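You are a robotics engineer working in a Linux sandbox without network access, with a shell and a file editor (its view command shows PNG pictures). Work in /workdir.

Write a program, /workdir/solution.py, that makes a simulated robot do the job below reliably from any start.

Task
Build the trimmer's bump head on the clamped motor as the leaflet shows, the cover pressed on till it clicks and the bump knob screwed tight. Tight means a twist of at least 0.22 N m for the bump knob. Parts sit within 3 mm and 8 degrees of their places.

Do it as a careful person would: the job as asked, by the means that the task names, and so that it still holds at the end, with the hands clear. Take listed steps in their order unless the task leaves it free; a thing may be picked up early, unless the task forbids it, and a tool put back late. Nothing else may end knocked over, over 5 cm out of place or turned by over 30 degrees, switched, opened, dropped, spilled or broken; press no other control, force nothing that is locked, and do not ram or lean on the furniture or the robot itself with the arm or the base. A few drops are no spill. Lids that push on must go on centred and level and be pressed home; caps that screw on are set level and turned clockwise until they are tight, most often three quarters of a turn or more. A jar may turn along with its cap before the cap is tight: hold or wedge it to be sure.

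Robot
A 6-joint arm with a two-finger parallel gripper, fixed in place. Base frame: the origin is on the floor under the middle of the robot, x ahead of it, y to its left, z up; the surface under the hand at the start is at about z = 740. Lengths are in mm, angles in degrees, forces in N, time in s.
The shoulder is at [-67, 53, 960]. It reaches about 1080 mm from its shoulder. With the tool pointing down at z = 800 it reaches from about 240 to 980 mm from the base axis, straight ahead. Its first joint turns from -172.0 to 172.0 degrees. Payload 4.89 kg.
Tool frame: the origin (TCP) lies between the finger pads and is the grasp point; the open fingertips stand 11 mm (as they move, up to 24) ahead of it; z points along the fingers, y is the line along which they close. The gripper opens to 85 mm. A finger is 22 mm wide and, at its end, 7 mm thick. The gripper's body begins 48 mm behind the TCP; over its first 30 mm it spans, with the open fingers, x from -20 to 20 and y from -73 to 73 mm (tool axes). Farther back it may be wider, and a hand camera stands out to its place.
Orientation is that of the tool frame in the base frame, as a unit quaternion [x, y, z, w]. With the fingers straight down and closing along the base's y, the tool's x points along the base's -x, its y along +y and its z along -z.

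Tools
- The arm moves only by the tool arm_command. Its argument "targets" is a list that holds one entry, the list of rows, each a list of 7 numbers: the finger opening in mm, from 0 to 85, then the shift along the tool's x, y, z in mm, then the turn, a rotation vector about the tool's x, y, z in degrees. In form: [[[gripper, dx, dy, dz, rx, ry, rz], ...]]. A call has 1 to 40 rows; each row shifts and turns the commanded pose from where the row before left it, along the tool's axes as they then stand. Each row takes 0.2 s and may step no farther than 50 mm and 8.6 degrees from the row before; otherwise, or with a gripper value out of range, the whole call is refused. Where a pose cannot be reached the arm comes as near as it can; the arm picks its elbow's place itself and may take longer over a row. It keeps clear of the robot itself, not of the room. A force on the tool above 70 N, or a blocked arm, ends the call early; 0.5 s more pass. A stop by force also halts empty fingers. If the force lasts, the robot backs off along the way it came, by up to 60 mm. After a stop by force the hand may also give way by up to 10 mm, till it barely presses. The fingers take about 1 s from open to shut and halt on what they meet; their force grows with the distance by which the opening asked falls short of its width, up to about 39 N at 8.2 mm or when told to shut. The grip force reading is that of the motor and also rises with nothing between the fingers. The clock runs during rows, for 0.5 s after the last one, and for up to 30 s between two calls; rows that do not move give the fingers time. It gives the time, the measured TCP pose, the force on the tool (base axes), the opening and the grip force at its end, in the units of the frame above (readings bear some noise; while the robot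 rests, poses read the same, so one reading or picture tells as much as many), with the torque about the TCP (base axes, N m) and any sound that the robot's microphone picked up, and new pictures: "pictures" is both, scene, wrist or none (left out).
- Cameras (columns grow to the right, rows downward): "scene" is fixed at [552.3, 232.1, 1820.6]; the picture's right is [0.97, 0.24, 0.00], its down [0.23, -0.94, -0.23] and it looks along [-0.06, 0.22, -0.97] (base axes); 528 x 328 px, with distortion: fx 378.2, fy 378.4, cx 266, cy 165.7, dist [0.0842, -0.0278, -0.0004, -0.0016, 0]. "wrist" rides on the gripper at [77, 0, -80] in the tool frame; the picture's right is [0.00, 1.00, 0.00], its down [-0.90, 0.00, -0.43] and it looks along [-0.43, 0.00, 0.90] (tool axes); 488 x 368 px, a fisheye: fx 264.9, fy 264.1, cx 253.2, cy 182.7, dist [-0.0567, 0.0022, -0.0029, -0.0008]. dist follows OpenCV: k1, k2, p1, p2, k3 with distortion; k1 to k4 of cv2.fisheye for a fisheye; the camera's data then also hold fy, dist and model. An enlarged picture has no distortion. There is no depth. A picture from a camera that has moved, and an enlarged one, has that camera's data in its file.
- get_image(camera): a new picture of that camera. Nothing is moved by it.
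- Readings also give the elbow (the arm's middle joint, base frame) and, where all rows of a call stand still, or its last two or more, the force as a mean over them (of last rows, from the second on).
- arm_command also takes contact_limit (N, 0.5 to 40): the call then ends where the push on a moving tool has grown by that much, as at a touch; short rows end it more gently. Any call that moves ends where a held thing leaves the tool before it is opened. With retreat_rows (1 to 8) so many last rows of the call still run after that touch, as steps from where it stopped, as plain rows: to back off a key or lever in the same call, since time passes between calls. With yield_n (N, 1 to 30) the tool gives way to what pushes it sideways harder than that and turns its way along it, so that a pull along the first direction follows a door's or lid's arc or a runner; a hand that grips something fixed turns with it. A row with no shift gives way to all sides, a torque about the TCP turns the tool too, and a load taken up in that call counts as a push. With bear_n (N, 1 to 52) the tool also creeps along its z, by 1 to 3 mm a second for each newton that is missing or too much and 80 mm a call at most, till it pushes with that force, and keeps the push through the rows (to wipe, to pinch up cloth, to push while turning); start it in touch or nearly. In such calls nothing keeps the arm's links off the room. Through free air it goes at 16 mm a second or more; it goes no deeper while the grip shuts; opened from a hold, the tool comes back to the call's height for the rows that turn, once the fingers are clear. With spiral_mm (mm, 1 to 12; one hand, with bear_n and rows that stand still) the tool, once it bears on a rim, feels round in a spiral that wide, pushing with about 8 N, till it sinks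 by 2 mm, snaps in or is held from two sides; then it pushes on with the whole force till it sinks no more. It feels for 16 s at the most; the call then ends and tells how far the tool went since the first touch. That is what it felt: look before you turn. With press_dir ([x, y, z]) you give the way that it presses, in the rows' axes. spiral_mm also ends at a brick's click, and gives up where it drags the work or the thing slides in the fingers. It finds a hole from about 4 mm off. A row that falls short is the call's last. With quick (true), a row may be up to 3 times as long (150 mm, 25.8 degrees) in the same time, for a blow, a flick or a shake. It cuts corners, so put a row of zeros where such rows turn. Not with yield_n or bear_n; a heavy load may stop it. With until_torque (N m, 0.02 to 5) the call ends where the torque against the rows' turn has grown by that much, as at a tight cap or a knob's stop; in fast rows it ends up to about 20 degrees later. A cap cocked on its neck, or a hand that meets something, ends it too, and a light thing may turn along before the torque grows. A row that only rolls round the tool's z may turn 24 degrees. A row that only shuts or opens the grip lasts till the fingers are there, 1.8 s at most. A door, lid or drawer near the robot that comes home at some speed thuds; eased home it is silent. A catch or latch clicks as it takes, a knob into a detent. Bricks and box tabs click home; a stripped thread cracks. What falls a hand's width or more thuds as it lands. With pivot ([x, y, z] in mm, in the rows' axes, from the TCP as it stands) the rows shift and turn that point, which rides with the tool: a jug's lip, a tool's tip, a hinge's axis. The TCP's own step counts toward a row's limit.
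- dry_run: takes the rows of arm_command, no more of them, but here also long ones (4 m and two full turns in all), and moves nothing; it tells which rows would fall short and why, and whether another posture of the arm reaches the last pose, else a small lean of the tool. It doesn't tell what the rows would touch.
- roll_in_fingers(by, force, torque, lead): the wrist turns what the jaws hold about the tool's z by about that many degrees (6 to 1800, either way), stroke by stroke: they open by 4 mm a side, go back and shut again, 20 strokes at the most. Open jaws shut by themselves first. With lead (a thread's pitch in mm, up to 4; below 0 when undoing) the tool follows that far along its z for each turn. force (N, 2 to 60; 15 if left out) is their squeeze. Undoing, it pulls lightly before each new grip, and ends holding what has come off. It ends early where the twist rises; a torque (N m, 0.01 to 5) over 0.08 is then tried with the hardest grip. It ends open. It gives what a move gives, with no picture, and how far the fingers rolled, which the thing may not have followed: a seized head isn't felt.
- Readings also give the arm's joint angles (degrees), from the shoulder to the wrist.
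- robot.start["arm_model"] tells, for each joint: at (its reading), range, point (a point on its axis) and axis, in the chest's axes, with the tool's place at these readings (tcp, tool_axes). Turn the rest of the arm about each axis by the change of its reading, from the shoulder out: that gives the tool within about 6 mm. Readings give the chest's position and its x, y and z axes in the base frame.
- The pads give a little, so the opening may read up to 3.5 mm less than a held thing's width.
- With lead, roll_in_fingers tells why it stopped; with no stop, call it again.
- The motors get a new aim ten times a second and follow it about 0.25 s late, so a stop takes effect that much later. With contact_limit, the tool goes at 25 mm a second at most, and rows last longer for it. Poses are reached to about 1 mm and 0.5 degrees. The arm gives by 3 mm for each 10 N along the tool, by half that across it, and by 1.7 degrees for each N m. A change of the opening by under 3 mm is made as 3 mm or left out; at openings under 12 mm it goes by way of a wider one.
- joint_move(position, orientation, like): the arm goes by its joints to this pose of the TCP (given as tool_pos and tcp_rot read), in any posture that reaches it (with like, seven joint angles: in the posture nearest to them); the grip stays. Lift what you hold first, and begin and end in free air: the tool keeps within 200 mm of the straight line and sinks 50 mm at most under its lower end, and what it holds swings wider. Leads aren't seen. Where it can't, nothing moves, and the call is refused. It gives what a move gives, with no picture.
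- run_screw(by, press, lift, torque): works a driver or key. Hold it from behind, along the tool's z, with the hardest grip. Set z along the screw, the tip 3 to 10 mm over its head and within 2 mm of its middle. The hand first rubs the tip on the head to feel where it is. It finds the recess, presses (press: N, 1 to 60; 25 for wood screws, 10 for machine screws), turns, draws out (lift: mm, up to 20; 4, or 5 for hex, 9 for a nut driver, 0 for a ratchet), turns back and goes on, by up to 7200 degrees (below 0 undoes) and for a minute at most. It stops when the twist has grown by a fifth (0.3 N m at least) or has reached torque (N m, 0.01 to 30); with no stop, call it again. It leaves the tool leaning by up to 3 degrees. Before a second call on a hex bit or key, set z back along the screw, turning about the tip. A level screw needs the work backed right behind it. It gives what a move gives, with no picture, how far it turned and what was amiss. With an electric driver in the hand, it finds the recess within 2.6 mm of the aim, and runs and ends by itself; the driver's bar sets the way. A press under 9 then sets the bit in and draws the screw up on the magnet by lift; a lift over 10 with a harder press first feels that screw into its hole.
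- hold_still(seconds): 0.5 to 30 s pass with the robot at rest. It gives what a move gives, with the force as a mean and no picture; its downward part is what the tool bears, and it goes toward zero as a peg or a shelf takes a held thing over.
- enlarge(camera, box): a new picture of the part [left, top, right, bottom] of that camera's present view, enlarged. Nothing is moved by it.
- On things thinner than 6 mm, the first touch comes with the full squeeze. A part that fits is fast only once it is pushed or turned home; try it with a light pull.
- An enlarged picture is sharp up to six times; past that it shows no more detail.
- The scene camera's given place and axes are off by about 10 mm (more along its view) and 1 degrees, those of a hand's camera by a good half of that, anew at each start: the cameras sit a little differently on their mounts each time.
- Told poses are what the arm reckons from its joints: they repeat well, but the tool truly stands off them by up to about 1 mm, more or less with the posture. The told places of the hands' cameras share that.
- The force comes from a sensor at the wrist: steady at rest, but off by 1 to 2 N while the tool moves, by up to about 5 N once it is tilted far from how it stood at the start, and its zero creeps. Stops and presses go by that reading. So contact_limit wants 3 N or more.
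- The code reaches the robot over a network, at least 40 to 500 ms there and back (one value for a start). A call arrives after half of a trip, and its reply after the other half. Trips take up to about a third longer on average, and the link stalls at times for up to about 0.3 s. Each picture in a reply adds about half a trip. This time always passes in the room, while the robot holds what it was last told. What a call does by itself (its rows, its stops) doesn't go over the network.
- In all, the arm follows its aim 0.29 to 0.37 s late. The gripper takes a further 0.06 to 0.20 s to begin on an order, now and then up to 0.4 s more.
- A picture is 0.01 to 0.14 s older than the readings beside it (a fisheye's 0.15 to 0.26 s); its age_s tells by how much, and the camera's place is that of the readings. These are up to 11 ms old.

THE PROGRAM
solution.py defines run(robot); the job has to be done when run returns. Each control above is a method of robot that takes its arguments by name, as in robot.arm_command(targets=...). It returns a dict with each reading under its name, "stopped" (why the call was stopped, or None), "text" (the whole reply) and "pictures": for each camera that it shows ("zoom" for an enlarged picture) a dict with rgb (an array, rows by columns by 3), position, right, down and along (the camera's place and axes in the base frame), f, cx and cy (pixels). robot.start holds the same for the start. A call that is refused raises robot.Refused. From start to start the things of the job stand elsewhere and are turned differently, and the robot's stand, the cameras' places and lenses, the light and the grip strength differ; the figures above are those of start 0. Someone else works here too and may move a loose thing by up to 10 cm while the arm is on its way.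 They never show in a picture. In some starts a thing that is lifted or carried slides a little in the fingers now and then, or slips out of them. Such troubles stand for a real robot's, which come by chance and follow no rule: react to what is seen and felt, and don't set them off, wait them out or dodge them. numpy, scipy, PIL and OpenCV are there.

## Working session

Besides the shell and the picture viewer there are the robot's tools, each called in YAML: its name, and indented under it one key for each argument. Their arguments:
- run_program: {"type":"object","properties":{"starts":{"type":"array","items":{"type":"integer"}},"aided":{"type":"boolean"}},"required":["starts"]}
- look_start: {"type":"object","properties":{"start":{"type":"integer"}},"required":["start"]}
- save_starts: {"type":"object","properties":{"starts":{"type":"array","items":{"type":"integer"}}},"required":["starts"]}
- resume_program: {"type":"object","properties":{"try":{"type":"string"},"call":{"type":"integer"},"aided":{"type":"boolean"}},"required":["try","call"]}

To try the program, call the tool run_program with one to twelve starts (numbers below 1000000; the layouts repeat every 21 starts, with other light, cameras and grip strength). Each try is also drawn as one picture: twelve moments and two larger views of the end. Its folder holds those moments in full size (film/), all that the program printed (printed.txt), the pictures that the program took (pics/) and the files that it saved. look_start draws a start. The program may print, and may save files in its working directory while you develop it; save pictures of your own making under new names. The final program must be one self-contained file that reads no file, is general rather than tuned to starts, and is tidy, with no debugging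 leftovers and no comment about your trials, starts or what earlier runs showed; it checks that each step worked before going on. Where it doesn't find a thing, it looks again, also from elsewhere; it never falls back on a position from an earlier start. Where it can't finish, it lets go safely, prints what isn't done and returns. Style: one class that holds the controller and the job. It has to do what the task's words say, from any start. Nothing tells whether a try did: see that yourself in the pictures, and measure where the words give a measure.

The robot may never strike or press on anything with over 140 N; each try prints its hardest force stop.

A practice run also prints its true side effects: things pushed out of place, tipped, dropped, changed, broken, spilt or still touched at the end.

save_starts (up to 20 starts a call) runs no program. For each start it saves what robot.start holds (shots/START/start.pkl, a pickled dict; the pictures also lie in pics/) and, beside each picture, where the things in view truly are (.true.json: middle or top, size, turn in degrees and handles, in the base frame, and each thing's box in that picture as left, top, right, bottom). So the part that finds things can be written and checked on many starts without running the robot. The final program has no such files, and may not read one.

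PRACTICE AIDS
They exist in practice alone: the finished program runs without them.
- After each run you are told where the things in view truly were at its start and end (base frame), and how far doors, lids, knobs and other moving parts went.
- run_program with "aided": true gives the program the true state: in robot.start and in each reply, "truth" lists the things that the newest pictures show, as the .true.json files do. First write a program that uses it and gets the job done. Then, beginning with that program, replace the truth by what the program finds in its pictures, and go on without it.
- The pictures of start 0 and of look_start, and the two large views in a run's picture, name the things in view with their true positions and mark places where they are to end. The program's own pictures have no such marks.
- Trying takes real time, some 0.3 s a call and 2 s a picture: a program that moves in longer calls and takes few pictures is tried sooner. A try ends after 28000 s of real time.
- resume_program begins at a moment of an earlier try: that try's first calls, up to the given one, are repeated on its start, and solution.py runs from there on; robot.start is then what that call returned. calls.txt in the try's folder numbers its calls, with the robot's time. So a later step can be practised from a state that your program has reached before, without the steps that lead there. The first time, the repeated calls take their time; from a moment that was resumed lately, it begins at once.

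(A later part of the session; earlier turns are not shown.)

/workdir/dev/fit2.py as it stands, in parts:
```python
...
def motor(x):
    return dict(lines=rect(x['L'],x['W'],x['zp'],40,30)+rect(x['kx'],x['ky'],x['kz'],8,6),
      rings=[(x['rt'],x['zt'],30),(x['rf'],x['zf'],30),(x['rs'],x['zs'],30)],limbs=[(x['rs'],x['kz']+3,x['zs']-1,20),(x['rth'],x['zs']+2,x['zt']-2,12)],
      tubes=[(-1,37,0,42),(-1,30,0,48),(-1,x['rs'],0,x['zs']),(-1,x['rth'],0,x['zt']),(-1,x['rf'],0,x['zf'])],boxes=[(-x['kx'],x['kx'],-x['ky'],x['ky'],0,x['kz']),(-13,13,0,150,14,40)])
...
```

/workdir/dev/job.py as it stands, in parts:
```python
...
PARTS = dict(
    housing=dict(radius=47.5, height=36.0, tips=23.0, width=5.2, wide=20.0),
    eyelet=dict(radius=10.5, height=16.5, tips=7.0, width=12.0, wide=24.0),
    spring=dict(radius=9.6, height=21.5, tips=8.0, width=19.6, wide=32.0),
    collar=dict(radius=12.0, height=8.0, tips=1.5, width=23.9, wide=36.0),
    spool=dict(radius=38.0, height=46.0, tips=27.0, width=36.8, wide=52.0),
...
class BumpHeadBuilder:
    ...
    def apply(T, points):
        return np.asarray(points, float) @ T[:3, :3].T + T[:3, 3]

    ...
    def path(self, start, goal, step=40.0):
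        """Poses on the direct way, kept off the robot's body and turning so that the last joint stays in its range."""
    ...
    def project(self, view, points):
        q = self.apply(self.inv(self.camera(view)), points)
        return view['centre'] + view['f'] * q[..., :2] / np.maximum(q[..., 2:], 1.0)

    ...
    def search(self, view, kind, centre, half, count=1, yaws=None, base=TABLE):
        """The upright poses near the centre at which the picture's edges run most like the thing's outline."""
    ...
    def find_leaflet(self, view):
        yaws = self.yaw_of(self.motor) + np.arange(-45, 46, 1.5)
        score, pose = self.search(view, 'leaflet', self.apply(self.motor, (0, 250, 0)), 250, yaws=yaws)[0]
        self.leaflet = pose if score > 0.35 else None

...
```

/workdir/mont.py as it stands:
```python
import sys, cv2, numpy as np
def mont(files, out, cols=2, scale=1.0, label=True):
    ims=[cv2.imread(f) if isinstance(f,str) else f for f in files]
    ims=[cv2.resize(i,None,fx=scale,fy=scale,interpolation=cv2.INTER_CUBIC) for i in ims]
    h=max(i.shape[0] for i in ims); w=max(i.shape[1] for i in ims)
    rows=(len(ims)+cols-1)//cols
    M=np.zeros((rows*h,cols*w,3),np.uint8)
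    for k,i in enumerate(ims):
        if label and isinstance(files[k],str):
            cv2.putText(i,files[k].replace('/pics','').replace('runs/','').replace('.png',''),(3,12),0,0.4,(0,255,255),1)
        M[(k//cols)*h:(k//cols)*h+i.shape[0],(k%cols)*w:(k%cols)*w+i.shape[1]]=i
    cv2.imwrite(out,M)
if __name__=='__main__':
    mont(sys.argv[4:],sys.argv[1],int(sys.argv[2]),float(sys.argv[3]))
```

run_program:
  starts: [42,43,44,45,46,47,48,49,50,51]
  aided: true

```text
start 42: the program ran to its end; ended at 11 s after 20 calls; force stops 0; side effects: none; picture: runs/015_start42/film.png
truly, at the start (base frame, mm): spool housing middle [518.0, 340.0, 758.0], turned 101.0 degrees; line eyelet middle [601.0, 570.0, 748.0], turned -22.0 degrees; line eyelet middle [600.0, 731.0, 748.0], turned -60.0 degrees; coil spring middle [512.0, 564.0, 751.0], turned -55.0 degrees; thrust collar middle [557.0, 581.0, 744.0], turned 113.0 degrees; wound spool middle [889.0, 241.0, 763.0], turned 128.0 degrees; housing cover middle [468.0, 658.0, 749.0], turned -74.0 degrees; bump knob middle [718.0, 309.0, 753.0], turned 120.0 degrees
truly, at the end (base frame, mm): spool housing middle [518.0, 340.0, 758.0], turned 101.0 degrees; line eyelet middle [601.0, 570.0, 748.0], turned -22.0 degrees; line eyelet middle [600.0, 731.0, 748.0], turned -60.0 degrees; coil spring middle [512.0, 564.0, 751.0], turned -55.0 degrees; thrust collar middle [557.0, 581.0, 744.0], turned 113.0 degrees; wound spool middle [889.0, 241.0, 763.0], turned 128.0 degrees; housing cover middle [468.0, 658.0, 749.0], turned -74.0 degrees; bump knob middle [718.0, 309.0, 753.0], turned 120.0 degrees
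   4.5 #19    fit motor v1 q 0.63 mount [0.00 0.00 0.00 | 0.0 0.0 0.0] at [623.68 443.66 740.00 | 0.0 0.0 -43.6] | z 1039.3 F [-0.5, -0.3, -0.1] gap 85.2
   4.5 #19  find_motor -> ok | z 1039.3 F [-0.5, -0.3, -0.1] gap 85.2

start 43: the program ran to its end; ended at 15 s after 20 calls; force stops 0; side effects: none; picture: runs/015_start43/film.png
truly, at the start (base frame, mm): spool housing middle [466.0, 641.0, 758.0], turned -51.0 degrees; line eyelet middle [722.0, 692.0, 748.0], turned 74.0 degrees; line eyelet middle [664.0, 392.0, 748.0], turned -75.0 degrees; coil spring middle [493.0, 472.0, 751.0], turned 148.0 degrees; thrust collar middle [619.0, 409.0, 744.0], turned 145.0 degrees; wound spool middle [884.0, 299.0, 763.0], turned -168.0 degrees; housing cover middle [310.0, 710.0, 749.0], turned 60.0 degrees; bump knob middle [848.0, 455.0, 753.0], turned -41.0 degrees
truly, at the end (base frame, mm): spool housing middle [466.0, 641.0, 758.0], turned -51.0 degrees; line eyelet middle [722.0, 692.0, 748.0], turned 74.0 degrees; line eyelet middle [664.0, 392.0, 748.0], turned -75.0 degrees; coil spring middle [493.0, 472.0, 751.0], turned 148.0 degrees; thrust collar middle [619.0, 409.0, 744.0], turned 145.0 degrees; wound spool middle [884.0, 299.0, 763.0], turned -168.0 degrees; housing cover middle [310.0, 710.0, 749.0], turned 60.0 degrees; bump knob middle [848.0, 455.0, 753.0], turned -41.0 degrees
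   5.0 #19    fit motor v1 q 0.86 mount [0.00 0.00 0.00 | 0.0 0.0 0.0] at [622.41 520.24 740.00 | 0.0 0.0 -45.5] | z 1039.4 F [0.3, 0.0, 0.0] gap 85.1
   5.0 #19  find_motor -> ok | z 1039.4 F [0.3, 0.0, 0.0] gap 85.1

start 44: the program ran to its end; ended at 22 s after 20 calls; force stops 0; side effects: none; picture: runs/015_start44/film.png
truly, at the start (base frame, mm): spool housing middle [553.0, 590.0, 758.0], turned -31.0 degrees; line eyelet middle [804.0, 367.0, 748.0], turned 127.0 degrees; line eyelet middle [842.0, 499.0, 748.0], turned -98.0 degrees; coil spring middle [673.0, 375.0, 751.0], turned -128.0 degrees; thrust collar middle [702.0, 592.0, 744.0], turned -145.0 degrees; wound spool middle [725.0, 209.0, 763.0], turned -133.0 degrees; housing cover middle [420.0, 692.0, 749.0], turned 156.0 degrees; bump knob middle [827.0, 297.0, 753.0], turned 97.0 degrees
truly, at the end (base frame, mm): spool housing middle [553.0, 590.0, 758.0], turned -31.0 degrees; line eyelet middle [804.0, 367.0, 748.0], turned 127.0 degrees; line eyelet middle [842.0, 499.0, 748.0], turned -98.0 degrees; coil spring middle [673.0, 375.0, 751.0], turned -128.0 degrees; thrust collar middle [702.0, 592.0, 744.0], turned -145.0 degrees; wound spool middle [725.0, 209.0, 763.0], turned -133.0 degrees; housing cover middle [420.0, 692.0, 749.0], turned 156.0 degrees; bump knob middle [827.0, 297.0, 753.0], turned 97.0 degrees
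   5.7 #19    fit motor v1 q 0.79 mount [0.00 0.00 0.00 | 0.0 0.0 0.0] at [693.33 481.45 740.00 | 0.0 0.0 -45.9] | z 1040.5 F [0.0, 0.7, -0.3] gap 85.3
   5.7 #19  find_motor -> ok | z 1040.5 F [0.0, 0.7, -0.3] gap 85.3

start 45: the program ran to its end; ended at 11 s after 20 calls; force stops 0; side effects: none; picture: runs/015_start45/film.png
truly, at the start (base frame, mm): spool housing middle [466.0, 467.0, 758.0], turned -151.0 degrees; line eyelet middle [498.0, 332.0, 748.0], turned -72.0 degrees; line eyelet middle [663.0, 553.0, 748.0], turned -68.0 degrees; coil spring middle [989.0, 238.0, 751.0], turned 27.0 degrees; thrust collar middle [926.0, 325.0, 744.0], turned -25.0 degrees; wound spool middle [705.0, 160.0, 763.0], turned -155.0 degrees; housing cover middle [394.0, 704.0, 749.0], turned -139.0 degrees; bump knob middle [603.0, 352.0, 753.0], turned -127.0 degrees
truly, at the end (base frame, mm): spool housing middle [466.0, 467.0, 758.0], turned -151.0 degrees; line eyelet middle [498.0, 332.0, 748.0], turned -72.0 degrees; line eyelet middle [663.0, 553.0, 748.0], turned -68.0 degrees; coil spring middle [989.0, 238.0, 751.0], turned 27.0 degrees; thrust collar middle [926.0, 325.0, 744.0], turned -25.0 degrees; wound spool middle [705.0, 160.0, 763.0], turned -155.0 degrees; housing cover middle [394.0, 704.0, 749.0], turned -139.0 degrees; bump knob middle [603.0, 352.0, 753.0], turned -127.0 degrees
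   4.0 #19    fit motor v1 q 0.78 mount [0.00 0.00 0.00 | 0.0 0.0 0.0] at [647.32 465.95 740.00 | 0.0 0.0 -45.2] | z 1040.3 F [0.0, 1.1, 0.1] gap 85.2
   4.0 #19  find_motor -> ok | z 1040.3 F [0.0, 1.1, 0.1] gap 85.2

start 46: the program ran to its end; ended at 9 s after 20 calls; force stops 0; side effects: none; picture: runs/015_start46/film.png
truly, at the start (base frame, mm): spool housing middle [486.0, 277.0, 758.0], turned -27.0 degrees; line eyelet middle [617.0, 568.0, 748.0], turned -163.0 degrees; line eyelet middle [623.0, 496.0, 748.0], turned -63.0 degrees; coil spring middle [588.0, 234.0, 751.0], turned 166.0 degrees; thrust collar middle [781.0, 390.0, 744.0], turned 54.0 degrees; wound spool middle [696.0, 124.0, 763.0], turned -168.0 degrees; housing cover middle [498.0, 525.0, 749.0], turned 154.0 degrees; bump knob middle [951.0, 262.0, 753.0], turned 78.0 degrees
truly, at the end (base frame, mm): spool housing middle [486.0, 277.0, 758.0], turned -27.0 degrees; line eyelet middle [617.0, 568.0, 748.0], turned -163.0 degrees; line eyelet middle [623.0, 496.0, 748.0], turned -63.0 degrees; coil spring middle [588.0, 234.0, 751.0], turned 166.0 degrees; thrust collar middle [781.0, 390.0, 744.0], turned 54.0 degrees; wound spool middle [696.0, 124.0, 763.0], turned -168.0 degrees; housing cover middle [498.0, 525.0, 749.0], turned 154.0 degrees; bump knob middle [951.0, 262.0, 753.0], turned 78.0 degrees
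   4.0 #19    fit motor v1 q 0.71 mount [0.00 0.00 0.00 | 0.0 0.0 0.0] at [643.84 365.09 740.00 | 0.0 0.0 -44.2] | z 1040.2 F [0.1, 0.3, -0.1] gap 85.3
   4.0 #19  find_motor -> ok | z 1040.2 F [0.1, 0.3, -0.1] gap 85.3

start 47: the program ran to its end; ended at 13 s after 20 calls; force stops 0; side effects: none; picture: runs/015_start47/film.png
truly, at the start (base frame, mm): spool housing middle [504.0, 465.0, 758.0], turned -52.0 degrees; line eyelet middle [569.0, 669.0, 748.0], turned -138.0 degrees; line eyelet middle [533.0, 609.0, 748.0], turned 12.0 degrees; coil spring middle [728.0, 500.0, 751.0], turned 163.0 degrees; thrust collar middle [765.0, 327.0, 744.0], turned -111.0 degrees; wound spool middle [629.0, 350.0, 763.0], turned 71.0 degrees; housing cover middle [385.0, 730.0, 749.0], turned -54.0 degrees; bump knob middle [694.0, 418.0, 753.0], turned 148.0 degrees
truly, at the end (base frame, mm): spool housing middle [504.0, 465.0, 758.0], turned -52.0 degrees; line eyelet middle [569.0, 669.0, 748.0], turned -138.0 degrees; line eyelet middle [533.0, 609.0, 748.0], turned 12.0 degrees; coil spring middle [728.0, 500.0, 751.0], turned 163.0 degrees; thrust collar middle [765.0, 327.0, 744.0], turned -111.0 degrees; wound spool middle [629.0, 350.0, 763.0], turned 71.0 degrees; housing cover middle [385.0, 730.0, 749.0], turned -54.0 degrees; bump knob middle [694.0, 418.0, 753.0], turned 148.0 degrees
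   4.6 #19    fit motor v1 q 0.92 mount [0.00 0.00 0.00 | 0.0 0.0 0.0] at [619.15 535.59 740.00 | 0.0 0.0 -45.2] | z 1040.6 F [0.8, 0.5, 0.8] gap 85.3
   4.6 #19  find_motor -> ok | z 1040.6 F [0.8, 0.5, 0.8] gap 85.3

start 48: the program ran to its end; ended at 8 s after 20 calls; force stops 0; side effects: none; picture: runs/015_start48/film.png
truly, at the start (base frame, mm): spool housing middle [560.0, -421.0, 758.0], turned -22.0 degrees; line eyelet middle [745.0, -533.0, 748.0], turned -46.0 degrees; line eyelet middle [653.0, -509.0, 748.0], turned 88.0 degrees; coil spring middle [294.0, -574.0, 751.0], turned -28.0 degrees; thrust collar middle [493.0, -636.0, 744.0], turned -56.0 degrees; wound spool middle [444.0, -342.0, 763.0], turned 15.0 degrees; housing cover middle [582.0, -223.0, 749.0], turned 136.0 degrees; bump knob middle [383.0, -633.0, 753.0], turned 150.0 degrees
truly, at the end (base frame, mm): spool housing middle [560.0, -421.0, 758.0], turned -22.0 degrees; line eyelet middle [745.0, -533.0, 748.0], turned -46.0 degrees; line eyelet middle [653.0, -509.0, 748.0], turned 88.0 degrees; coil spring middle [294.0, -574.0, 751.0], turned -28.0 degrees; thrust collar middle [493.0, -636.0, 744.0], turned -56.0 degrees; wound spool middle [444.0, -342.0, 763.0], turned 15.0 degrees; housing cover middle [582.0, -223.0, 749.0], turned 136.0 degrees; bump knob middle [383.0, -633.0, 753.0], turned 150.0 degrees
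   3.8 #19    fit motor v1 q 0.64 mount [0.00 0.00 0.00 | 0.0 0.0 0.0] at [450.47 -496.63 740.00 | -0.0 -0.0 -135.5] | z 1039.8 F [-0.5, -0.3, 0.0] gap 85.1
   3.8 #19  find_motor -> ok | z 1039.8 F [-0.5, -0.3, 0.0] gap 85.1

start 49: the program ran to its end; ended at 16 s after 20 calls; force stops 0; side effects: none; picture: runs/015_start49/film.png
truly, at the start (base frame, mm): spool housing middle [475.0, 490.0, 758.0], turned -4.0 degrees; line eyelet middle [615.0, 685.0, 748.0], turned 127.0 degrees; line eyelet middle [668.0, 640.0, 748.0], turned 60.0 degrees; coil spring middle [865.0, 318.0, 751.0], turned -55.0 degrees; thrust collar middle [623.0, 352.0, 744.0], turned -178.0 degrees; wound spool middle [859.0, 498.0, 763.0], turned -41.0 degrees; housing cover middle [552.0, 752.0, 749.0], turned 147.0 degrees; bump knob middle [652.0, 273.0, 753.0], turned 45.0 degrees
truly, at the end (base frame, mm): spool housing middle [475.0, 490.0, 758.0], turned -4.0 degrees; line eyelet middle [615.0, 685.0, 748.0], turned 127.0 degrees; line eyelet middle [668.0, 640.0, 748.0], turned 60.0 degrees; coil spring middle [865.0, 318.0, 751.0], turned -55.0 degrees; thrust collar middle [623.0, 352.0, 744.0], turned -178.0 degrees; wound spool middle [859.0, 498.0, 763.0], turned -41.0 degrees; housing cover middle [552.0, 752.0, 749.0], turned 147.0 degrees; bump knob middle [652.0, 273.0, 753.0], turned 45.0 degrees
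   7.1 #19    fit motor v1 q 0.76 mount [0.00 0.00 0.00 | 0.0 0.0 0.0] at [669.89 502.59 740.00 | 0.0 0.0 -44.8] | z 1038.7 F [0.4, 0.2, 0.0] gap 85.3
   7.1 #19  find_motor -> ok | z 1038.7 F [0.4, 0.2, 0.0] gap 85.3

start 50: the program ran to its end; ended at 8 s after 20 calls; force stops 0; side effects: none; picture: runs/015_start50/film.png
truly, at the start (base frame, mm): spool housing middle [572.0, 637.0, 758.0], turned -32.0 degrees; line eyelet middle [633.0, 419.0, 748.0], turned 76.0 degrees; line eyelet middle [817.0, 530.0, 748.0], turned -169.0 degrees; coil spring middle [650.0, 596.0, 751.0], turned -43.0 degrees; thrust collar middle [846.0, 350.0, 744.0], turned -23.0 degrees; wound spool middle [744.0, 621.0, 763.0], turned -160.0 degrees; housing cover middle [415.0, 678.0, 749.0], turned -143.0 degrees; bump knob middle [755.0, 240.0, 753.0], turned 149.0 degrees
truly, at the end (base frame, mm): spool housing middle [572.0, 637.0, 758.0], turned -32.0 degrees; line eyelet middle [633.0, 419.0, 748.0], turned 76.0 degrees; line eyelet middle [817.0, 530.0, 748.0], turned -169.0 degrees; coil spring middle [650.0, 596.0, 751.0], turned -43.0 degrees; thrust collar middle [846.0, 350.0, 744.0], turned -23.0 degrees; wound spool middle [744.0, 621.0, 763.0], turned -160.0 degrees; housing cover middle [415.0, 678.0, 749.0], turned -143.0 degrees; bump knob middle [755.0, 240.0, 753.0], turned 149.0 degrees
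   4.2 #19    fit motor v1 q 0.74 mount [0.00 0.00 0.00 | 0.0 0.0 0.0] at [696.18 469.67 740.00 | 0.0 0.0 -44.2] | z 1040.9 F [1.3, -0.1, 0.8] gap 85.3
   4.2 #19  find_motor -> ok | z 1040.9 F [1.3, -0.1, 0.8] gap 85.3

start 51: the program ran to its end; ended at 8 s after 20 calls; force stops 0; side effects: none; picture: runs/015_start51/film.png
truly, at the start (base frame, mm): spool housing middle [450.0, 383.0, 758.0], turned -139.0 degrees; line eyelet middle [540.0, 792.0, 748.0], turned -177.0 degrees; line eyelet middle [565.0, 395.0, 748.0], turned 76.0 degrees; coil spring middle [703.0, 463.0, 751.0], turned 92.0 degrees; thrust collar middle [577.0, 275.0, 744.0], turned -175.0 degrees; wound spool middle [763.0, 557.0, 763.0], turned 58.0 degrees; housing cover middle [290.0, 646.0, 749.0], turned 81.0 degrees; bump knob middle [835.0, 180.0, 753.0], turned 135.0 degrees
truly, at the end (base frame, mm): spool housing middle [450.0, 383.0, 758.0], turned -139.0 degrees; line eyelet middle [540.0, 792.0, 748.0], turned -177.0 degrees; line eyelet middle [565.0, 395.0, 748.0], turned 76.0 degrees; coil spring middle [703.0, 463.0, 751.0], turned 92.0 degrees; thrust collar middle [577.0, 275.0, 744.0], turned -175.0 degrees; wound spool middle [763.0, 557.0, 763.0], turned 58.0 degrees; housing cover middle [290.0, 646.0, 749.0], turned 81.0 degrees; bump knob middle [835.0, 180.0, 753.0], turned 135.0 degrees
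   3.4 #19    fit motor v1 q 0.91 mount [0.00 0.00 0.00 | 0.0 0.0 0.0] at [582.84 514.70 740.00 | 0.0 0.0 -45.4] | z 1039.7 F [-0.5, -0.3, 0.1] gap 85.1
   3.4 #19  find_motor -> ok | z 1039.7 F [-0.5, -0.3, 0.1] gap 85.1
```

run_program:
  starts: [52,53,54,55,56,57,58,59,60,61]
  aided: true

```text
start 52: the program ran to its end; ended at 16 s after 20 calls; force stops 0; side effects: none; picture: runs/016_start52/film.png
truly, at the start (base frame, mm): spool housing middle [385.0, 431.0, 758.0], turned -166.0 degrees; line eyelet middle [449.0, 698.0, 748.0], turned -56.0 degrees; line eyelet middle [698.0, 582.0, 748.0], turned 66.0 degrees; coil spring middle [434.0, 616.0, 751.0], turned 156.0 degrees; thrust collar middle [563.0, 638.0, 744.0], turned -127.0 degrees; wound spool middle [677.0, 431.0, 763.0], turned 125.0 degrees; housing cover middle [302.0, 712.0, 749.0], turned 72.0 degrees; bump knob middle [778.0, 260.0, 753.0], turned -44.0 degrees
truly, at the end (base frame, mm): spool housing middle [385.0, 431.0, 758.0], turned -166.0 degrees; line eyelet middle [449.0, 698.0, 748.0], turned -56.0 degrees; line eyelet middle [698.0, 582.0, 748.0], turned 66.0 degrees; coil spring middle [434.0, 616.0, 751.0], turned 156.0 degrees; thrust collar middle [563.0, 638.0, 744.0], turned -127.0 degrees; wound spool middle [677.0, 431.0, 763.0], turned 125.0 degrees; housing cover middle [302.0, 712.0, 749.0], turned 72.0 degrees; bump knob middle [778.0, 260.0, 753.0], turned -44.0 degrees
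   8.0 #19    fit motor v1 q 0.87 mount [0.00 0.00 0.00 | 0.0 0.0 0.0] at [516.04 510.81 740.00 | 0.0 0.0 -44.4] | z 1039.6 F [-0.2, -0.1, 0.0] gap 85.2
   8.0 #19  find_motor -> ok | z 1039.6 F [-0.2, -0.1, 0.0] gap 85.2

start 53: the program ran to its end; ended at 9 s after 20 calls; force stops 0; side effects: none; picture: runs/016_start53/film.png
truly, at the start (base frame, mm): spool housing middle [505.0, 637.0, 758.0], turned 172.0 degrees; line eyelet middle [756.0, 608.0, 748.0], turned -150.0 degrees; line eyelet middle [595.0, 414.0, 748.0], turned -41.0 degrees; coil spring middle [838.0, 237.0, 751.0], turned 122.0 degrees; thrust collar middle [592.0, 507.0, 744.0], turned 125.0 degrees; wound spool middle [818.0, 359.0, 763.0], turned -120.0 degrees; housing cover middle [414.0, 822.0, 749.0], turned -19.0 degrees; bump knob middle [766.0, 481.0, 753.0], turned 36.0 degrees
truly, at the end (base frame, mm): spool housing middle [505.0, 637.0, 758.0], turned 172.0 degrees; line eyelet middle [756.0, 608.0, 748.0], turned -150.0 degrees; line eyelet middle [595.0, 414.0, 748.0], turned -41.0 degrees; coil spring middle [838.0, 237.0, 751.0], turned 122.0 degrees; thrust collar middle [592.0, 507.0, 744.0], turned 125.0 degrees; wound spool middle [818.0, 359.0, 763.0], turned -120.0 degrees; housing cover middle [414.0, 822.0, 749.0], turned -19.0 degrees; bump knob middle [766.0, 481.0, 753.0], turned 36.0 degrees
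   4.4 #19    fit motor v1 q 0.86 mount [0.00 0.00 0.00 | 0.0 0.0 0.0] at [657.43 611.59 740.00 | 0.0 0.0 -45.0] | z 1040.1 F [0.0, 0.1, 0.3] gap 85.2
   4.4 #19  find_motor -> ok | z 1040.1 F [0.0, 0.1, 0.3] gap 85.2

start 54: the program ran to its end; ended at 17 s after 20 calls; force stops 0; side effects: none; picture: runs/016_start54/film.png
truly, at the start (base frame, mm): spool housing middle [375.0, 431.0, 758.0], turned -20.0 degrees; line eyelet middle [295.0, 743.0, 748.0], turned 32.0 degrees; line eyelet middle [319.0, 786.0, 748.0], turned 54.0 degrees; coil spring middle [374.0, 784.0, 751.0], turned -62.0 degrees; thrust collar middle [626.0, 618.0, 744.0], turned -152.0 degrees; wound spool middle [751.0, 500.0, 763.0], turned 178.0 degrees; housing cover middle [102.0, 853.0, 749.0], turned -46.0 degrees; bump knob middle [629.0, 683.0, 753.0], turned 51.0 degrees
truly, at the end (base frame, mm): spool housing middle [375.0, 431.0, 758.0], turned -20.0 degrees; line eyelet middle [295.0, 743.0, 748.0], turned 32.0 degrees; line eyelet middle [319.0, 786.0, 748.0], turned 54.0 degrees; coil spring middle [374.0, 784.0, 751.0], turned -62.0 degrees; thrust collar middle [626.0, 618.0, 744.0], turned -152.0 degrees; wound spool middle [751.0, 500.0, 763.0], turned 178.0 degrees; housing cover middle [102.0, 853.0, 749.0], turned -46.0 degrees; bump knob middle [629.0, 683.0, 753.0], turned 51.0 degrees; trimmer harness box middle [-150.0, 750.0, 770.0], turned 4.0 degrees
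   6.7 #19    fit motor v1 q 0.86 mount [0.00 0.00 0.00 | 0.0 0.0 0.0] at [395.73 632.50 740.00 | 0.0 0.0 -0.1] | z 1040.1 F [0.0, 0.2, 0.2] gap 85.1
   6.7 #19  find_motor -> ok | z 1040.1 F [0.0, 0.2, 0.2] gap 85.1

start 55: the program ran to its end; ended at 17 s after 20 calls; force stops 0; side effects: none; picture: runs/016_start55/film.png
truly, at the start (base frame, mm): spool housing middle [470.0, 675.0, 758.0], turned -52.0 degrees; line eyelet middle [614.0, 612.0, 748.0], turned 33.0 degrees; line eyelet middle [705.0, 388.0, 748.0], turned -170.0 degrees; coil spring middle [576.0, 646.0, 751.0], turned 150.0 degrees; thrust collar middle [455.0, 471.0, 744.0], turned -43.0 degrees; wound spool middle [805.0, 224.0, 763.0], turned -28.0 degrees; housing cover middle [298.0, 571.0, 749.0], turned -3.0 degrees; bump knob middle [792.0, 411.0, 753.0], turned -89.0 degrees
truly, at the end (base frame, mm): spool housing middle [470.0, 675.0, 758.0], turned -52.0 degrees; line eyelet middle [614.0, 612.0, 748.0], turned 33.0 degrees; line eyelet middle [705.0, 388.0, 748.0], turned -170.0 degrees; coil spring middle [576.0, 646.0, 751.0], turned 150.0 degrees; thrust collar middle [455.0, 471.0, 744.0], turned -43.0 degrees; wound spool middle [805.0, 224.0, 763.0], turned -28.0 degrees; housing cover middle [298.0, 571.0, 749.0], turned -3.0 degrees; bump knob middle [792.0, 411.0, 753.0], turned -89.0 degrees
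   7.5 #19    fit motor v1 q 0.78 mount [0.00 0.00 0.00 | 0.0 0.0 0.0] at [575.79 518.91 740.00 | 0.0 0.0 -45.0] | z 1040.5 F [-0.1, -0.4, 0.2] gap 85.3
   7.5 #19  find_motor -> ok | z 1040.5 F [-0.1, -0.4, 0.2] gap 85.3

start 56: the program ran to its end; ended at 17 s after 20 calls; force stops 0; side effects: none; picture: runs/016_start56/film.png
truly, at the start (base frame, mm): spool housing middle [502.0, 323.0, 758.0], turned 130.0 degrees; line eyelet middle [743.0, 316.0, 748.0], turned 100.0 degrees; line eyelet middle [650.0, 207.0, 748.0], turned -165.0 degrees; coil spring middle [873.0, 287.0, 751.0], turned -20.0 degrees; thrust collar middle [987.0, 297.0, 744.0], turned -156.0 degrees; wound spool middle [791.0, 179.0, 763.0], turned -40.0 degrees; housing cover middle [520.0, 522.0, 749.0], turned -107.0 degrees; bump knob middle [932.0, 126.0, 753.0], turned -16.0 degrees
truly, at the end (base frame, mm): spool housing middle [502.0, 323.0, 758.0], turned 130.0 degrees; line eyelet middle [743.0, 316.0, 748.0], turned 100.0 degrees; line eyelet middle [650.0, 207.0, 748.0], turned -165.0 degrees; coil spring middle [873.0, 287.0, 751.0], turned -20.0 degrees; thrust collar middle [987.0, 297.0, 744.0], turned -156.0 degrees; wound spool middle [791.0, 179.0, 763.0], turned -40.0 degrees; housing cover middle [520.0, 522.0, 749.0], turned -107.0 degrees; bump knob middle [932.0, 126.0, 753.0], turned -16.0 degrees
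   6.5 #19    fit motor v1 q 0.83 mount [0.00 0.00 0.00 | 0.0 0.0 0.0] at [633.24 359.68 740.00 | 0.0 0.0 -44.4] | z 1040.8 F [-0.3, 0.0, 0.0] gap 85.1
   6.5 #19  find_motor -> ok | z 1040.8 F [-0.3, 0.0, 0.0] gap 85.1

start 57: the program ran to its end; ended at 13 s after 20 calls; force stops 0; side effects: none; picture: runs/016_start57/film.png
truly, at the start (base frame, mm): spool housing middle [598.0, 722.0, 758.0], turned -49.0 degrees; line eyelet middle [709.0, 655.0, 748.0], turned -142.0 degrees; line eyelet middle [459.0, 490.0, 748.0], turned 123.0 degrees; coil spring middle [517.0, 555.0, 751.0], turned -57.0 degrees; thrust collar middle [667.0, 325.0, 744.0], turned -96.0 degrees; wound spool middle [833.0, 369.0, 763.0], turned -58.0 degrees; housing cover middle [382.0, 668.0, 749.0], turned -143.0 degrees; bump knob middle [804.0, 247.0, 753.0], turned 68.0 degrees
truly, at the end (base frame, mm): spool housing middle [598.0, 722.0, 758.0], turned -49.0 degrees; line eyelet middle [709.0, 655.0, 748.0], turned -142.0 degrees; line eyelet middle [459.0, 490.0, 748.0], turned 123.0 degrees; coil spring middle [517.0, 555.0, 751.0], turned -57.0 degrees; thrust collar middle [667.0, 325.0, 744.0], turned -96.0 degrees; wound spool middle [833.0, 369.0, 763.0], turned -58.0 degrees; housing cover middle [382.0, 668.0, 749.0], turned -143.0 degrees; bump knob middle [804.0, 247.0, 753.0], turned 68.0 degrees
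   4.5 #19    fit motor v1 q 0.94 mount [0.00 0.00 0.00 | 0.0 0.0 0.0] at [656.84 509.07 740.00 | 0.0 0.0 -43.4] | z 1039.7 F [0.1, -0.1, -0.2] gap 85.2
   4.5 #19  find_motor -> ok | z 1039.7 F [0.1, -0.1, -0.2] gap 85.2

start 58: the program ran to its end; ended at 12 s after 20 calls; force stops 0; side effects: none; picture: runs/016_start58/film.png
truly, at the start (base frame, mm): spool housing middle [443.0, 485.0, 758.0], turned 147.0 degrees; line eyelet middle [409.0, 669.0, 748.0], turned 40.0 degrees; line eyelet middle [607.0, 387.0, 748.0], turned 66.0 degrees; coil spring middle [616.0, 326.0, 751.0], turned -29.0 degrees; thrust collar middle [913.0, 303.0, 744.0], turned 165.0 degrees; wound spool middle [824.0, 472.0, 763.0], turned 72.0 degrees; housing cover middle [490.0, 769.0, 749.0], turned -150.0 degrees; bump knob middle [849.0, 337.0, 753.0], turned 79.0 degrees
truly, at the end (base frame, mm): spool housing middle [443.0, 485.0, 758.0], turned 147.0 degrees; line eyelet middle [409.0, 669.0, 748.0], turned 40.0 degrees; line eyelet middle [607.0, 387.0, 748.0], turned 66.0 degrees; coil spring middle [616.0, 326.0, 751.0], turned -29.0 degrees; thrust collar middle [913.0, 303.0, 744.0], turned 165.0 degrees; wound spool middle [824.0, 472.0, 763.0], turned 72.0 degrees; housing cover middle [490.0, 769.0, 749.0], turned -150.0 degrees; bump knob middle [849.0, 337.0, 753.0], turned 79.0 degrees
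   7.2 #19    fit motor v1 q 0.68 mount [0.00 0.00 0.00 | 0.0 0.0 0.0] at [669.12 505.12 740.00 | 0.0 0.0 -44.8] | z 1041.1 F [1.0, -0.2, 0.2] gap 85.1
   7.2 #19  find_motor -> ok | z 1041.1 F [1.0, -0.2, 0.2] gap 85.1

start 59: the program ran to its end; ended at 10 s after 20 calls; force stops 0; side effects: none; picture: runs/016_start59/film.png
truly, at the start (base frame, mm): spool housing middle [477.0, 403.0, 758.0], turned 142.0 degrees; line eyelet middle [738.0, 480.0, 748.0], turned -120.0 degrees; line eyelet middle [523.0, 669.0, 748.0], turned -122.0 degrees; coil spring middle [569.0, 703.0, 751.0], turned -53.0 degrees; thrust collar middle [380.0, 548.0, 744.0], turned -4.0 degrees; wound spool middle [674.0, 408.0, 763.0], turned -174.0 degrees; housing cover middle [337.0, 794.0, 749.0], turned -153.0 degrees; bump knob middle [817.0, 363.0, 753.0], turned 130.0 degrees
truly, at the end (base frame, mm): spool housing middle [477.0, 403.0, 758.0], turned 142.0 degrees; line eyelet middle [738.0, 480.0, 748.0], turned -120.0 degrees; line eyelet middle [523.0, 669.0, 748.0], turned -122.0 degrees; coil spring middle [569.0, 703.0, 751.0], turned -53.0 degrees; thrust collar middle [380.0, 548.0, 744.0], turned -4.0 degrees; wound spool middle [674.0, 408.0, 763.0], turned -174.0 degrees; housing cover middle [337.0, 794.0, 749.0], turned -153.0 degrees; bump knob middle [817.0, 363.0, 753.0], turned 130.0 degrees
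   4.5 #19    fit motor v1 q 0.71 mount [0.00 0.00 0.00 | 0.0 0.0 0.0] at [531.47 560.99 740.00 | 0.0 0.0 -44.0] | z 1040.1 F [0.5, 0.5, 0.0] gap 85.1
   4.5 #19  find_motor -> ok | z 1040.1 F [0.5, 0.5, 0.0] gap 85.1

start 60: the program ran to its end; ended at 9 s after 20 calls; force stops 0; side effects: none; picture: runs/016_start60/film.png
truly, at the start (base frame, mm): spool housing middle [477.0, 407.0, 758.0], turned 112.0 degrees; line eyelet middle [616.0, 556.0, 748.0], turned -79.0 degrees; line eyelet middle [555.0, 500.0, 748.0], turned -17.0 degrees; coil spring middle [567.0, 342.0, 751.0], turned -92.0 degrees; thrust collar middle [622.0, 642.0, 744.0], turned -65.0 degrees; wound spool middle [832.0, 360.0, 763.0], turned 29.0 degrees; housing cover middle [479.0, 699.0, 749.0], turned 87.0 degrees; bump knob middle [785.0, 484.0, 753.0], turned 136.0 degrees
truly, at the end (base frame, mm): spool housing middle [477.0, 407.0, 758.0], turned 112.0 degrees; line eyelet middle [616.0, 556.0, 748.0], turned -79.0 degrees; line eyelet middle [555.0, 500.0, 748.0], turned -17.0 degrees; coil spring middle [567.0, 342.0, 751.0], turned -92.0 degrees; thrust collar middle [622.0, 642.0, 744.0], turned -65.0 degrees; wound spool middle [832.0, 360.0, 763.0], turned 29.0 degrees; housing cover middle [479.0, 699.0, 749.0], turned 87.0 degrees; bump knob middle [785.0, 484.0, 753.0], turned 136.0 degrees
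   4.8 #19    fit motor v1 q 0.93 mount [0.00 0.00 0.00 | 0.0 0.0 0.0] at [640.66 465.50 740.00 | 0.0 0.0 -44.9] | z 1039.7 F [0.1, -0.1, -0.3] gap 85.1
   4.8 #19  find_motor -> ok | z 1039.7 F [0.1, -0.1, -0.3] gap 85.1

start 61: the program ran to its end; ended at 19 s after 20 calls; force stops 0; side effects: none; picture: runs/016_start61/film.png
truly, at the start (base frame, mm): spool housing middle [362.0, 546.0, 758.0], turned -56.0 degrees; line eyelet middle [753.0, 580.0, 748.0], turned 126.0 degrees; line eyelet middle [518.0, 565.0, 748.0], turned -115.0 degrees; coil spring middle [775.0, 232.0, 751.0], turned 83.0 degrees; thrust collar middle [459.0, 515.0, 744.0], turned -143.0 degrees; wound spool middle [881.0, 404.0, 763.0], turned 81.0 degrees; housing cover middle [538.0, 785.0, 749.0], turned 63.0 degrees; bump knob middle [650.0, 349.0, 753.0], turned -113.0 degrees
truly, at the end (base frame, mm): spool housing middle [362.0, 546.0, 758.0], turned -56.0 degrees; line eyelet middle [753.0, 580.0, 748.0], turned 126.0 degrees; line eyelet middle [518.0, 565.0, 748.0], turned -115.0 degrees; coil spring middle [775.0, 232.0, 751.0], turned 83.0 degrees; thrust collar middle [459.0, 515.0, 744.0], turned -143.0 degrees; wound spool middle [881.0, 404.0, 763.0], turned 81.0 degrees; housing cover middle [538.0, 785.0, 749.0], turned 63.0 degrees; bump knob middle [650.0, 349.0, 753.0], turned -113.0 degrees
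   5.6 #19    fit motor v1 q 0.92 mount [0.00 0.00 0.00 | 0.0 0.0 0.0] at [623.91 466.67 740.00 | 0.0 0.0 -45.5] | z 1040.2 F [0.4, -0.4, -0.2] gap 85.1
   5.6 #19  find_motor -> ok | z 1040.2 F [0.4, -0.4, -0.2] gap 85.1
```

```bash
cd /workdir; ls runs; df -h . | tail -1
```

```text
002_start0
003_start0
004_start0
005_start0
006_start0
007_start0
008_start0
009_start22
010_start22
011_start22
012_start22
012_start29
012_start32
013_start29
014_start29
015_start42
015_start43
015_start44
015_start45
015_start46
015_start47
015_start48
015_start49
015_start50
015_start51
016_start52
016_start53
016_start54
016_start55
016_start56
016_start57
016_start58
016_start59
016_start60
016_start61
/dev/vda        252G  2.4G   79G   3% /
```

```bash
cd /workdir; cat > dev/off.py <<'EOF'
import sys, pickle, glob, time
sys.path.insert(0, 'dev')
from job import *
import job
N = dict(housing='spool housing', eyelet='line eyelet', spring='coil spring', collar='thrust collar', spool='wound spool', cover='housing cover', knob='bump knob')
class R: pass
def load(path):
    d = pickle.load(open(path, 'rb'))
    n = int(path.split('start')[1].split('/')[0]) % 21
    r = R(); r.start = pickle.load(open(f'shots/{n if n < 20 else 0}/start.pkl', 'rb')); b = BumpHeadBuilder(r)
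    b.mounts = d['mounts']; b.motor = d['motor']; b.leaflet = d['leaflet']; b.loose = d['loose']; b.built = d['built']; b.held = d['held']
    d['image'] = cv2.GaussianBlur(d['rgb'].astype(np.float32), (0, 0), 0.7)
    return b, d
def truth(d):
    return [(k, t) for t in d['truth'] for k in N if N[k] == t['name']]
def overviews():
    for p in sorted(glob.glob('runs/01[56]_start*')):
        b, v = load(p + '/view_001.pkl')
        d2 = pickle.load(open(p + '/view_002.pkl', 'rb'))
        b.motor = d2['motor']; v['truth'] = d2['truth']
        b.find_leaflet(v)
        yield p[-2:], b, v
EOF
cat > dev/t5.py <<'EOF'
from off import *
sys.path.insert(0,'.')
from mont import mont
ims=[]
for n,b,v in overviews():
    # plan in motor frame
    xs=np.arange(-620,621,2.5); ys=np.arange(330,-331,-2.5)
    X,Y=np.meshgrid(xs,ys)
    g=b.project(v,b.apply(b.motor,np.stack([X,Y,0*X],2))).astype(np.float32)
    im=cv2.remap(cv2.GaussianBlur(v['image'],(0,0),1),g,None,cv2.INTER_LINEAR)[...,::-1].astype(np.uint8).copy()
    cv2.putText(im,n,(3,14),0,0.5,(0,255,255),1)
    ims.append(im)
mont(ims,'v/plans.png',4)
EOF
python3 dev/t5.py
```

```text
(no output)
```

View /workdir/v/plans.png

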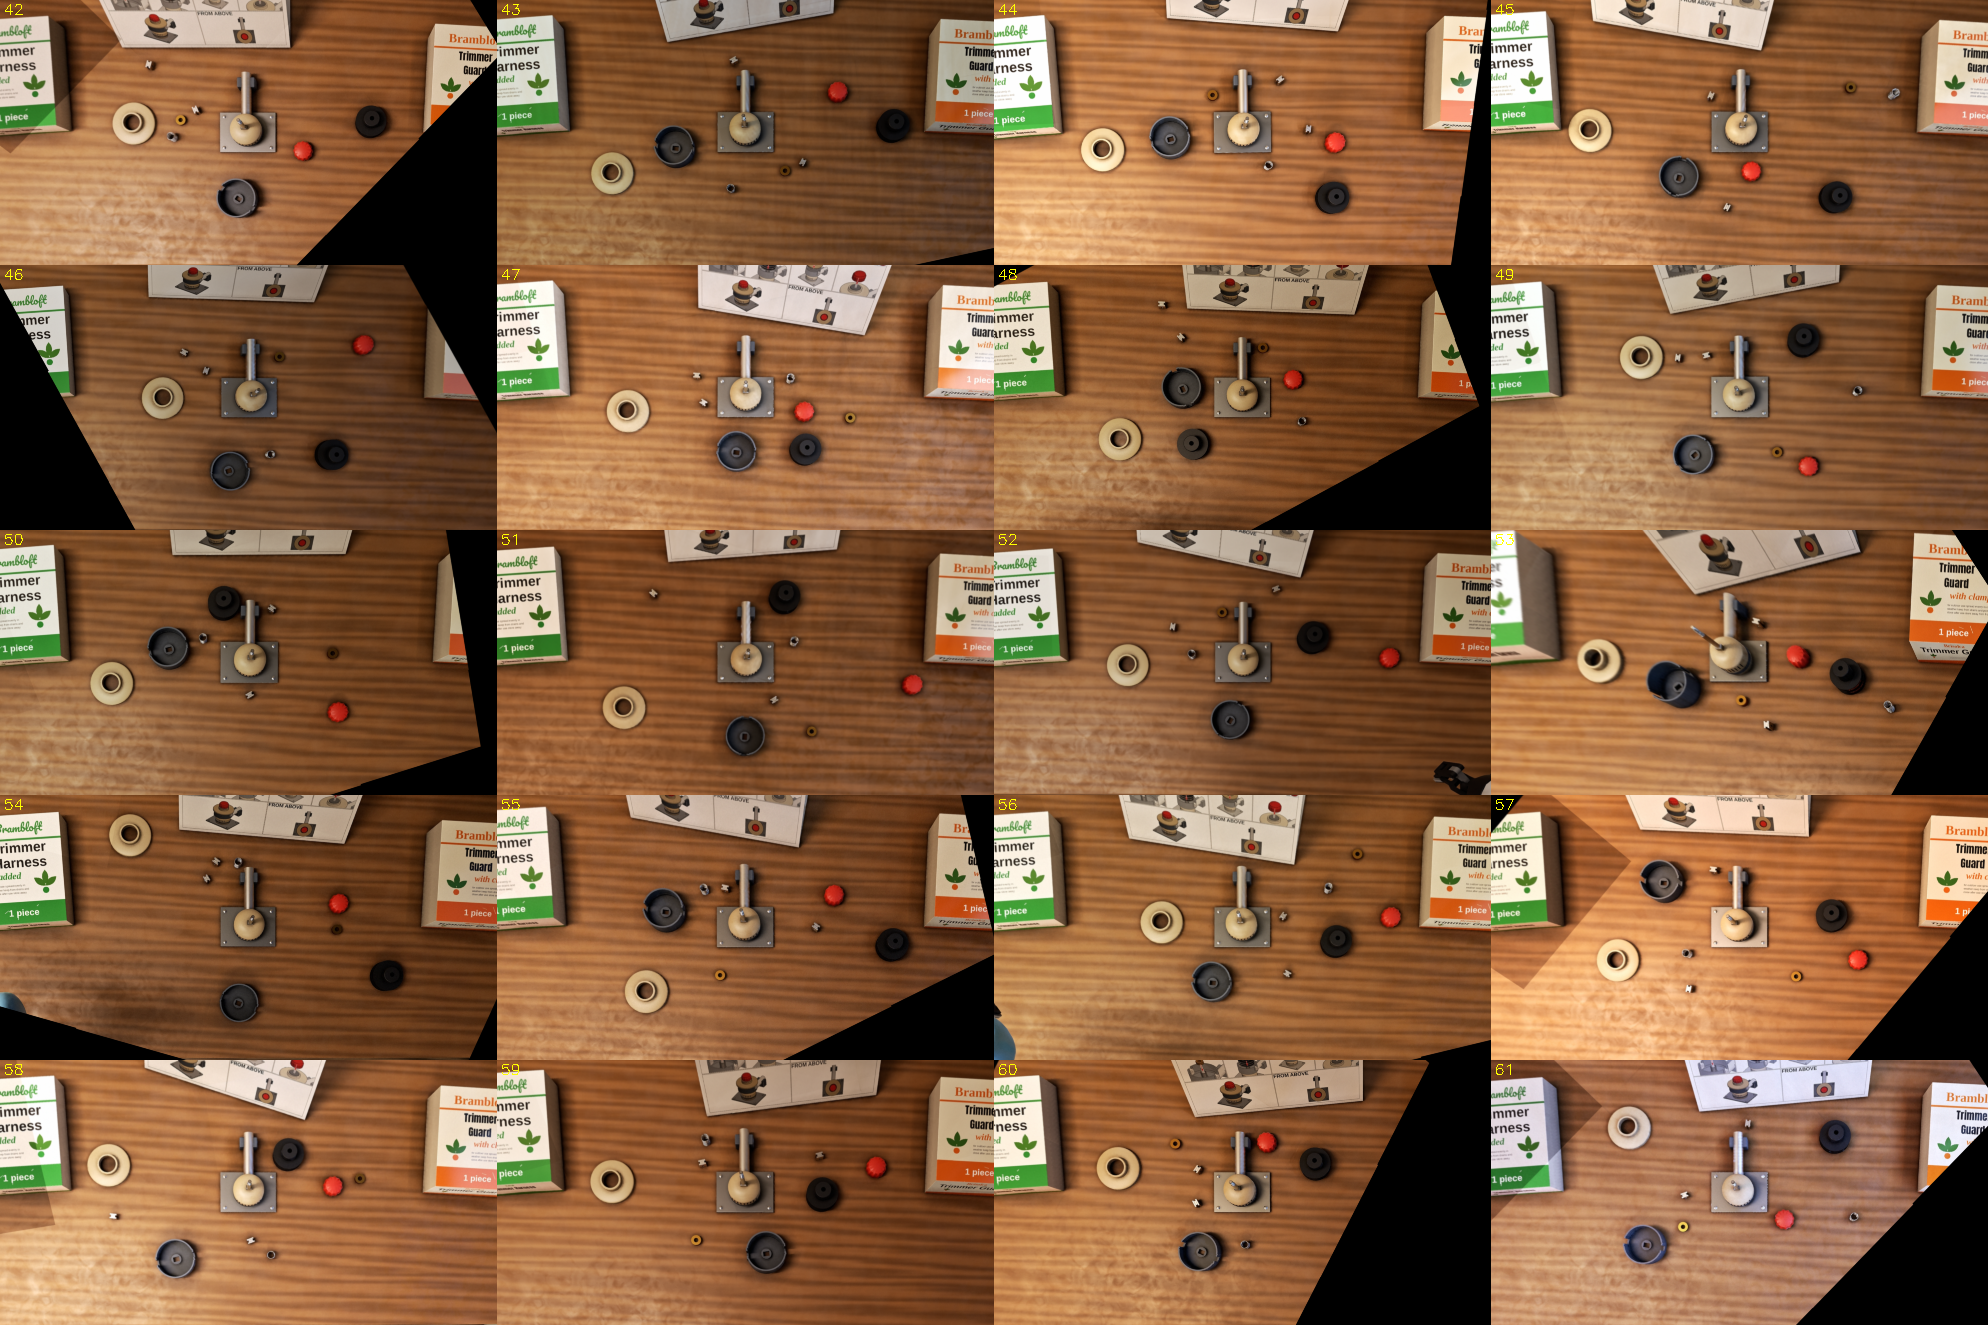

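```bash
cd /workdir; cat > dev/t6.py <<'EOF'
from off import *
for n,b,v in overviews():
    T=truth(v)
    out=[]
    t0=time.time()
    # offset of the scene camera from the knob
    k=[t for kk,t in T if kk=='cover'][0]['centre']; P=b.search(v,'cover',k,40)[0][1]; d=P[:2,3]-k[:2]
    for kind in PARTS:
        f=b.search(v,kind,b.motor[:3,3],460,5)
        s=[]
        for sc,P in f:
            near=min(T,key=lambda kt:np.hypot(*(P[:2,3]-d-kt[1]['centre'][:2])))
            dist=np.hypot(*(P[:2,3]-d-near[1]['centre'][:2]))
            q=b.inv(b.motor)@P
            lab='*' if near[0]==kind and dist<12 else near[0][:3] if dist<55 else 'M' if abs(q[0,3])<80 and -60<q[1,3]<160 else 'B' if abs(q[0,3])>420 else 'L' if q[1,3]>190 else '?'
            s.append('%d%s'%(100*sc,lab))
        out.append(kind[:3]+':'+','.join(s[:4]))
    print(n,*out,'%.0fs'%(time.time()-t0),flush=True)
EOF
python3 dev/t6.py
```

```text
42 hou:74*,52cov,49hou,48spo eye:80*,77*,49L,45L spr:87L,81L,77*,75B col:90*,63hou,61L,53L spo:86spo,62hou,57cov,42spo cov:94*,61hou,59spo,50L kno:98cov,80spo,78kno,74cov 6s
43 hou:77*,56cov,49M,49hou eye:72*,70*,45hou,45B spr:86*,85L,82L,81L col:83*,68hou,65spr,60L spo:83*,58cov,52hou,50L cov:94*,68L,62spo,61hou kno:98cov,84L,79spo,78cov 6s
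44 hou:78*,51cov,51spo,48M eye:81*,80*,48hou,44L spr:84*,83L,76B,75L col:87*,72hou,71spr,61L spo:88*,64hou,57cov,50M cov:96*,66hou,64spo,54L kno:98cov,90spo,80cov,79L 6s
45 hou:76*,50cov,49M,48spo eye:77*,75*,42B,42L spr:91L,90L,80L,79* col:80*,63hou,57spr,55L spo:87*,58hou,57cov,53M cov:96*,64hou,62spo,54L kno:98cov,82spo,78cov,77* 6s
46 hou:77*,61cov,43spo,40M eye:79*,79*,51L,51L spr:81*,75L,75L,73L col:76hou,74*,63spr,52L spo:85*,56hou,54cov,51M cov:95*,59L,58spo,53hou kno:98cov,81L,80cov,77spo 6s
47 hou:77*,54cov,48spo,45M eye:80*,78*,46L,42B spr:88L,85L,81L,77* col:93*,73hou,58L,55spr spo:89*,66hou,57cov,51M cov:95*,61hou,60spo,59L kno:98cov,87spo,83L,74cov 6s
48 hou:76*,59cov,51hou,48spo eye:82*,78*,53L,49L spr:83*,78L,78L,75B col:87*,63spr,62hou,56L spo:83*,60hou,55cov,50L cov:93*,65hou,60L,53L kno:97cov,82L,81spo,80cov 6s
49 hou:74*,53cov,51spo,48hou eye:80*,80*,44B,43B spr:83*,82L,82L,77B col:87*,67spr,62hou,54L spo:85*,61hou,59cov,51L cov:96*,64spo,63hou,61L kno:98cov,85spo,84L,78cov 6s
50 hou:77*,56cov,48spo,47M eye:80*,78*,45hou,43B spr:83*,82L,80L,76L col:71col,66hou,60L,58spr spo:84*,58hou,57cov,48M cov:95*,60hou,57spo,53L kno:98cov,80spo,79cov,79L 6s
51 hou:77*,55cov,46spo,44M eye:75*,70*,52L,51L spr:79L,78?,77L,76L col:88*,67hou,63spr,52L spo:83*,59hou,55cov,53M cov:96*,61spo,60L,54hou kno:98cov,79spo,74cov,74L 6s
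52 hou:74*,60cov,48spo,46hou eye:77*,72*,44L,44B spr:88L,87*,84L,78L col:80*,62hou,59spr,49L spo:82*,58hou,57cov,50L cov:95*,64L,56spo,55L kno:98cov,77L,76spo,75cov 6s
53 hou:72*,57hou,54cov,53spo eye:82*,75*,46B,43hou spr:82*,72L,66B,63L col:86*,64L,59hou,56L spo:83*,55cov,45hou,42M cov:95*,58hou,48L,46spo kno:97cov,74spo,71*,70L 6s
54 hou:76*,55cov,43spo,43cov eye:79*,75*,44L,44hou spr:83*,80L,78L,77L col:74hou,72*,50L,49spr spo:81spo,60cov,56hou,51L cov:95*,57L,54L,53spo kno:98cov,84L,77cov,71* 6s
55 hou:76*,56cov,53hou,49spo eye:80*,77*,47L,46B spr:91L,87L,76B,73L col:95*,67hou,59L,56L spo:83*,57cov,52cov,49hou cov:95*,64spo,62hou,51L kno:98cov,81spo,79cov,75* 6s
56 hou:78*,55cov,47hou,47spo eye:79*,72*,55L,49L spr:88L,84L,80*,75L col:87*,70hou,64L,59L spo:86*,63cov,62hou,47M cov:95*,61hou,57spo,54L kno:98cov,85spo,78cov,69cov 6s
57 hou:77*,53cov,52hou,50spo eye:82*,72*,47L,47B spr:88L,85*,84L,73B col:93col,71hou,61L,58L spo:86spo,57cov,53hou,44hou cov:93*,61hou,57spo,51L kno:97cov,81spo,78cov,76kno 6s
58 hou:75*,52cov,46spo,45hou eye:78*,78*,51L,51L spr:92*,86L,84L,74L col:77*,67L,65hou,58L spo:86*,62hou,57cov,48M cov:95*,59hou,58L,56spo kno:98cov,78cov,78spo,72* 6s
59 hou:77hou,52spo,49M,47cov eye:79eye,78*,46B,42L spr:82L,78B,77L,75L col:94*,67hou,58L,51L spo:83spo,59hou,59cov,49M cov:96*,65spo,63hou,52L kno:98cov,81spo,77cov,77L 6s
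60 hou:74*,51hou,47spo,47cov eye:85*,80*,53L,50L spr:88*,84L,79B,77L col:91*,64hou,63spr,59L spo:86*,59hou,57cov,48L cov:96*,61spo,60hou,57L kno:98cov,82cov,77spo,76* 6s
61 hou:76*,50cov,48hou,46cov eye:75*,71*,51L,47L spr:83L,82*,81L,79L col:96*,69hou,65spr,58L spo:86*,62cov,59hou,50L cov:95*,62spo,61hou,59L kno:98cov,84spo,84L,78cov 6s
```

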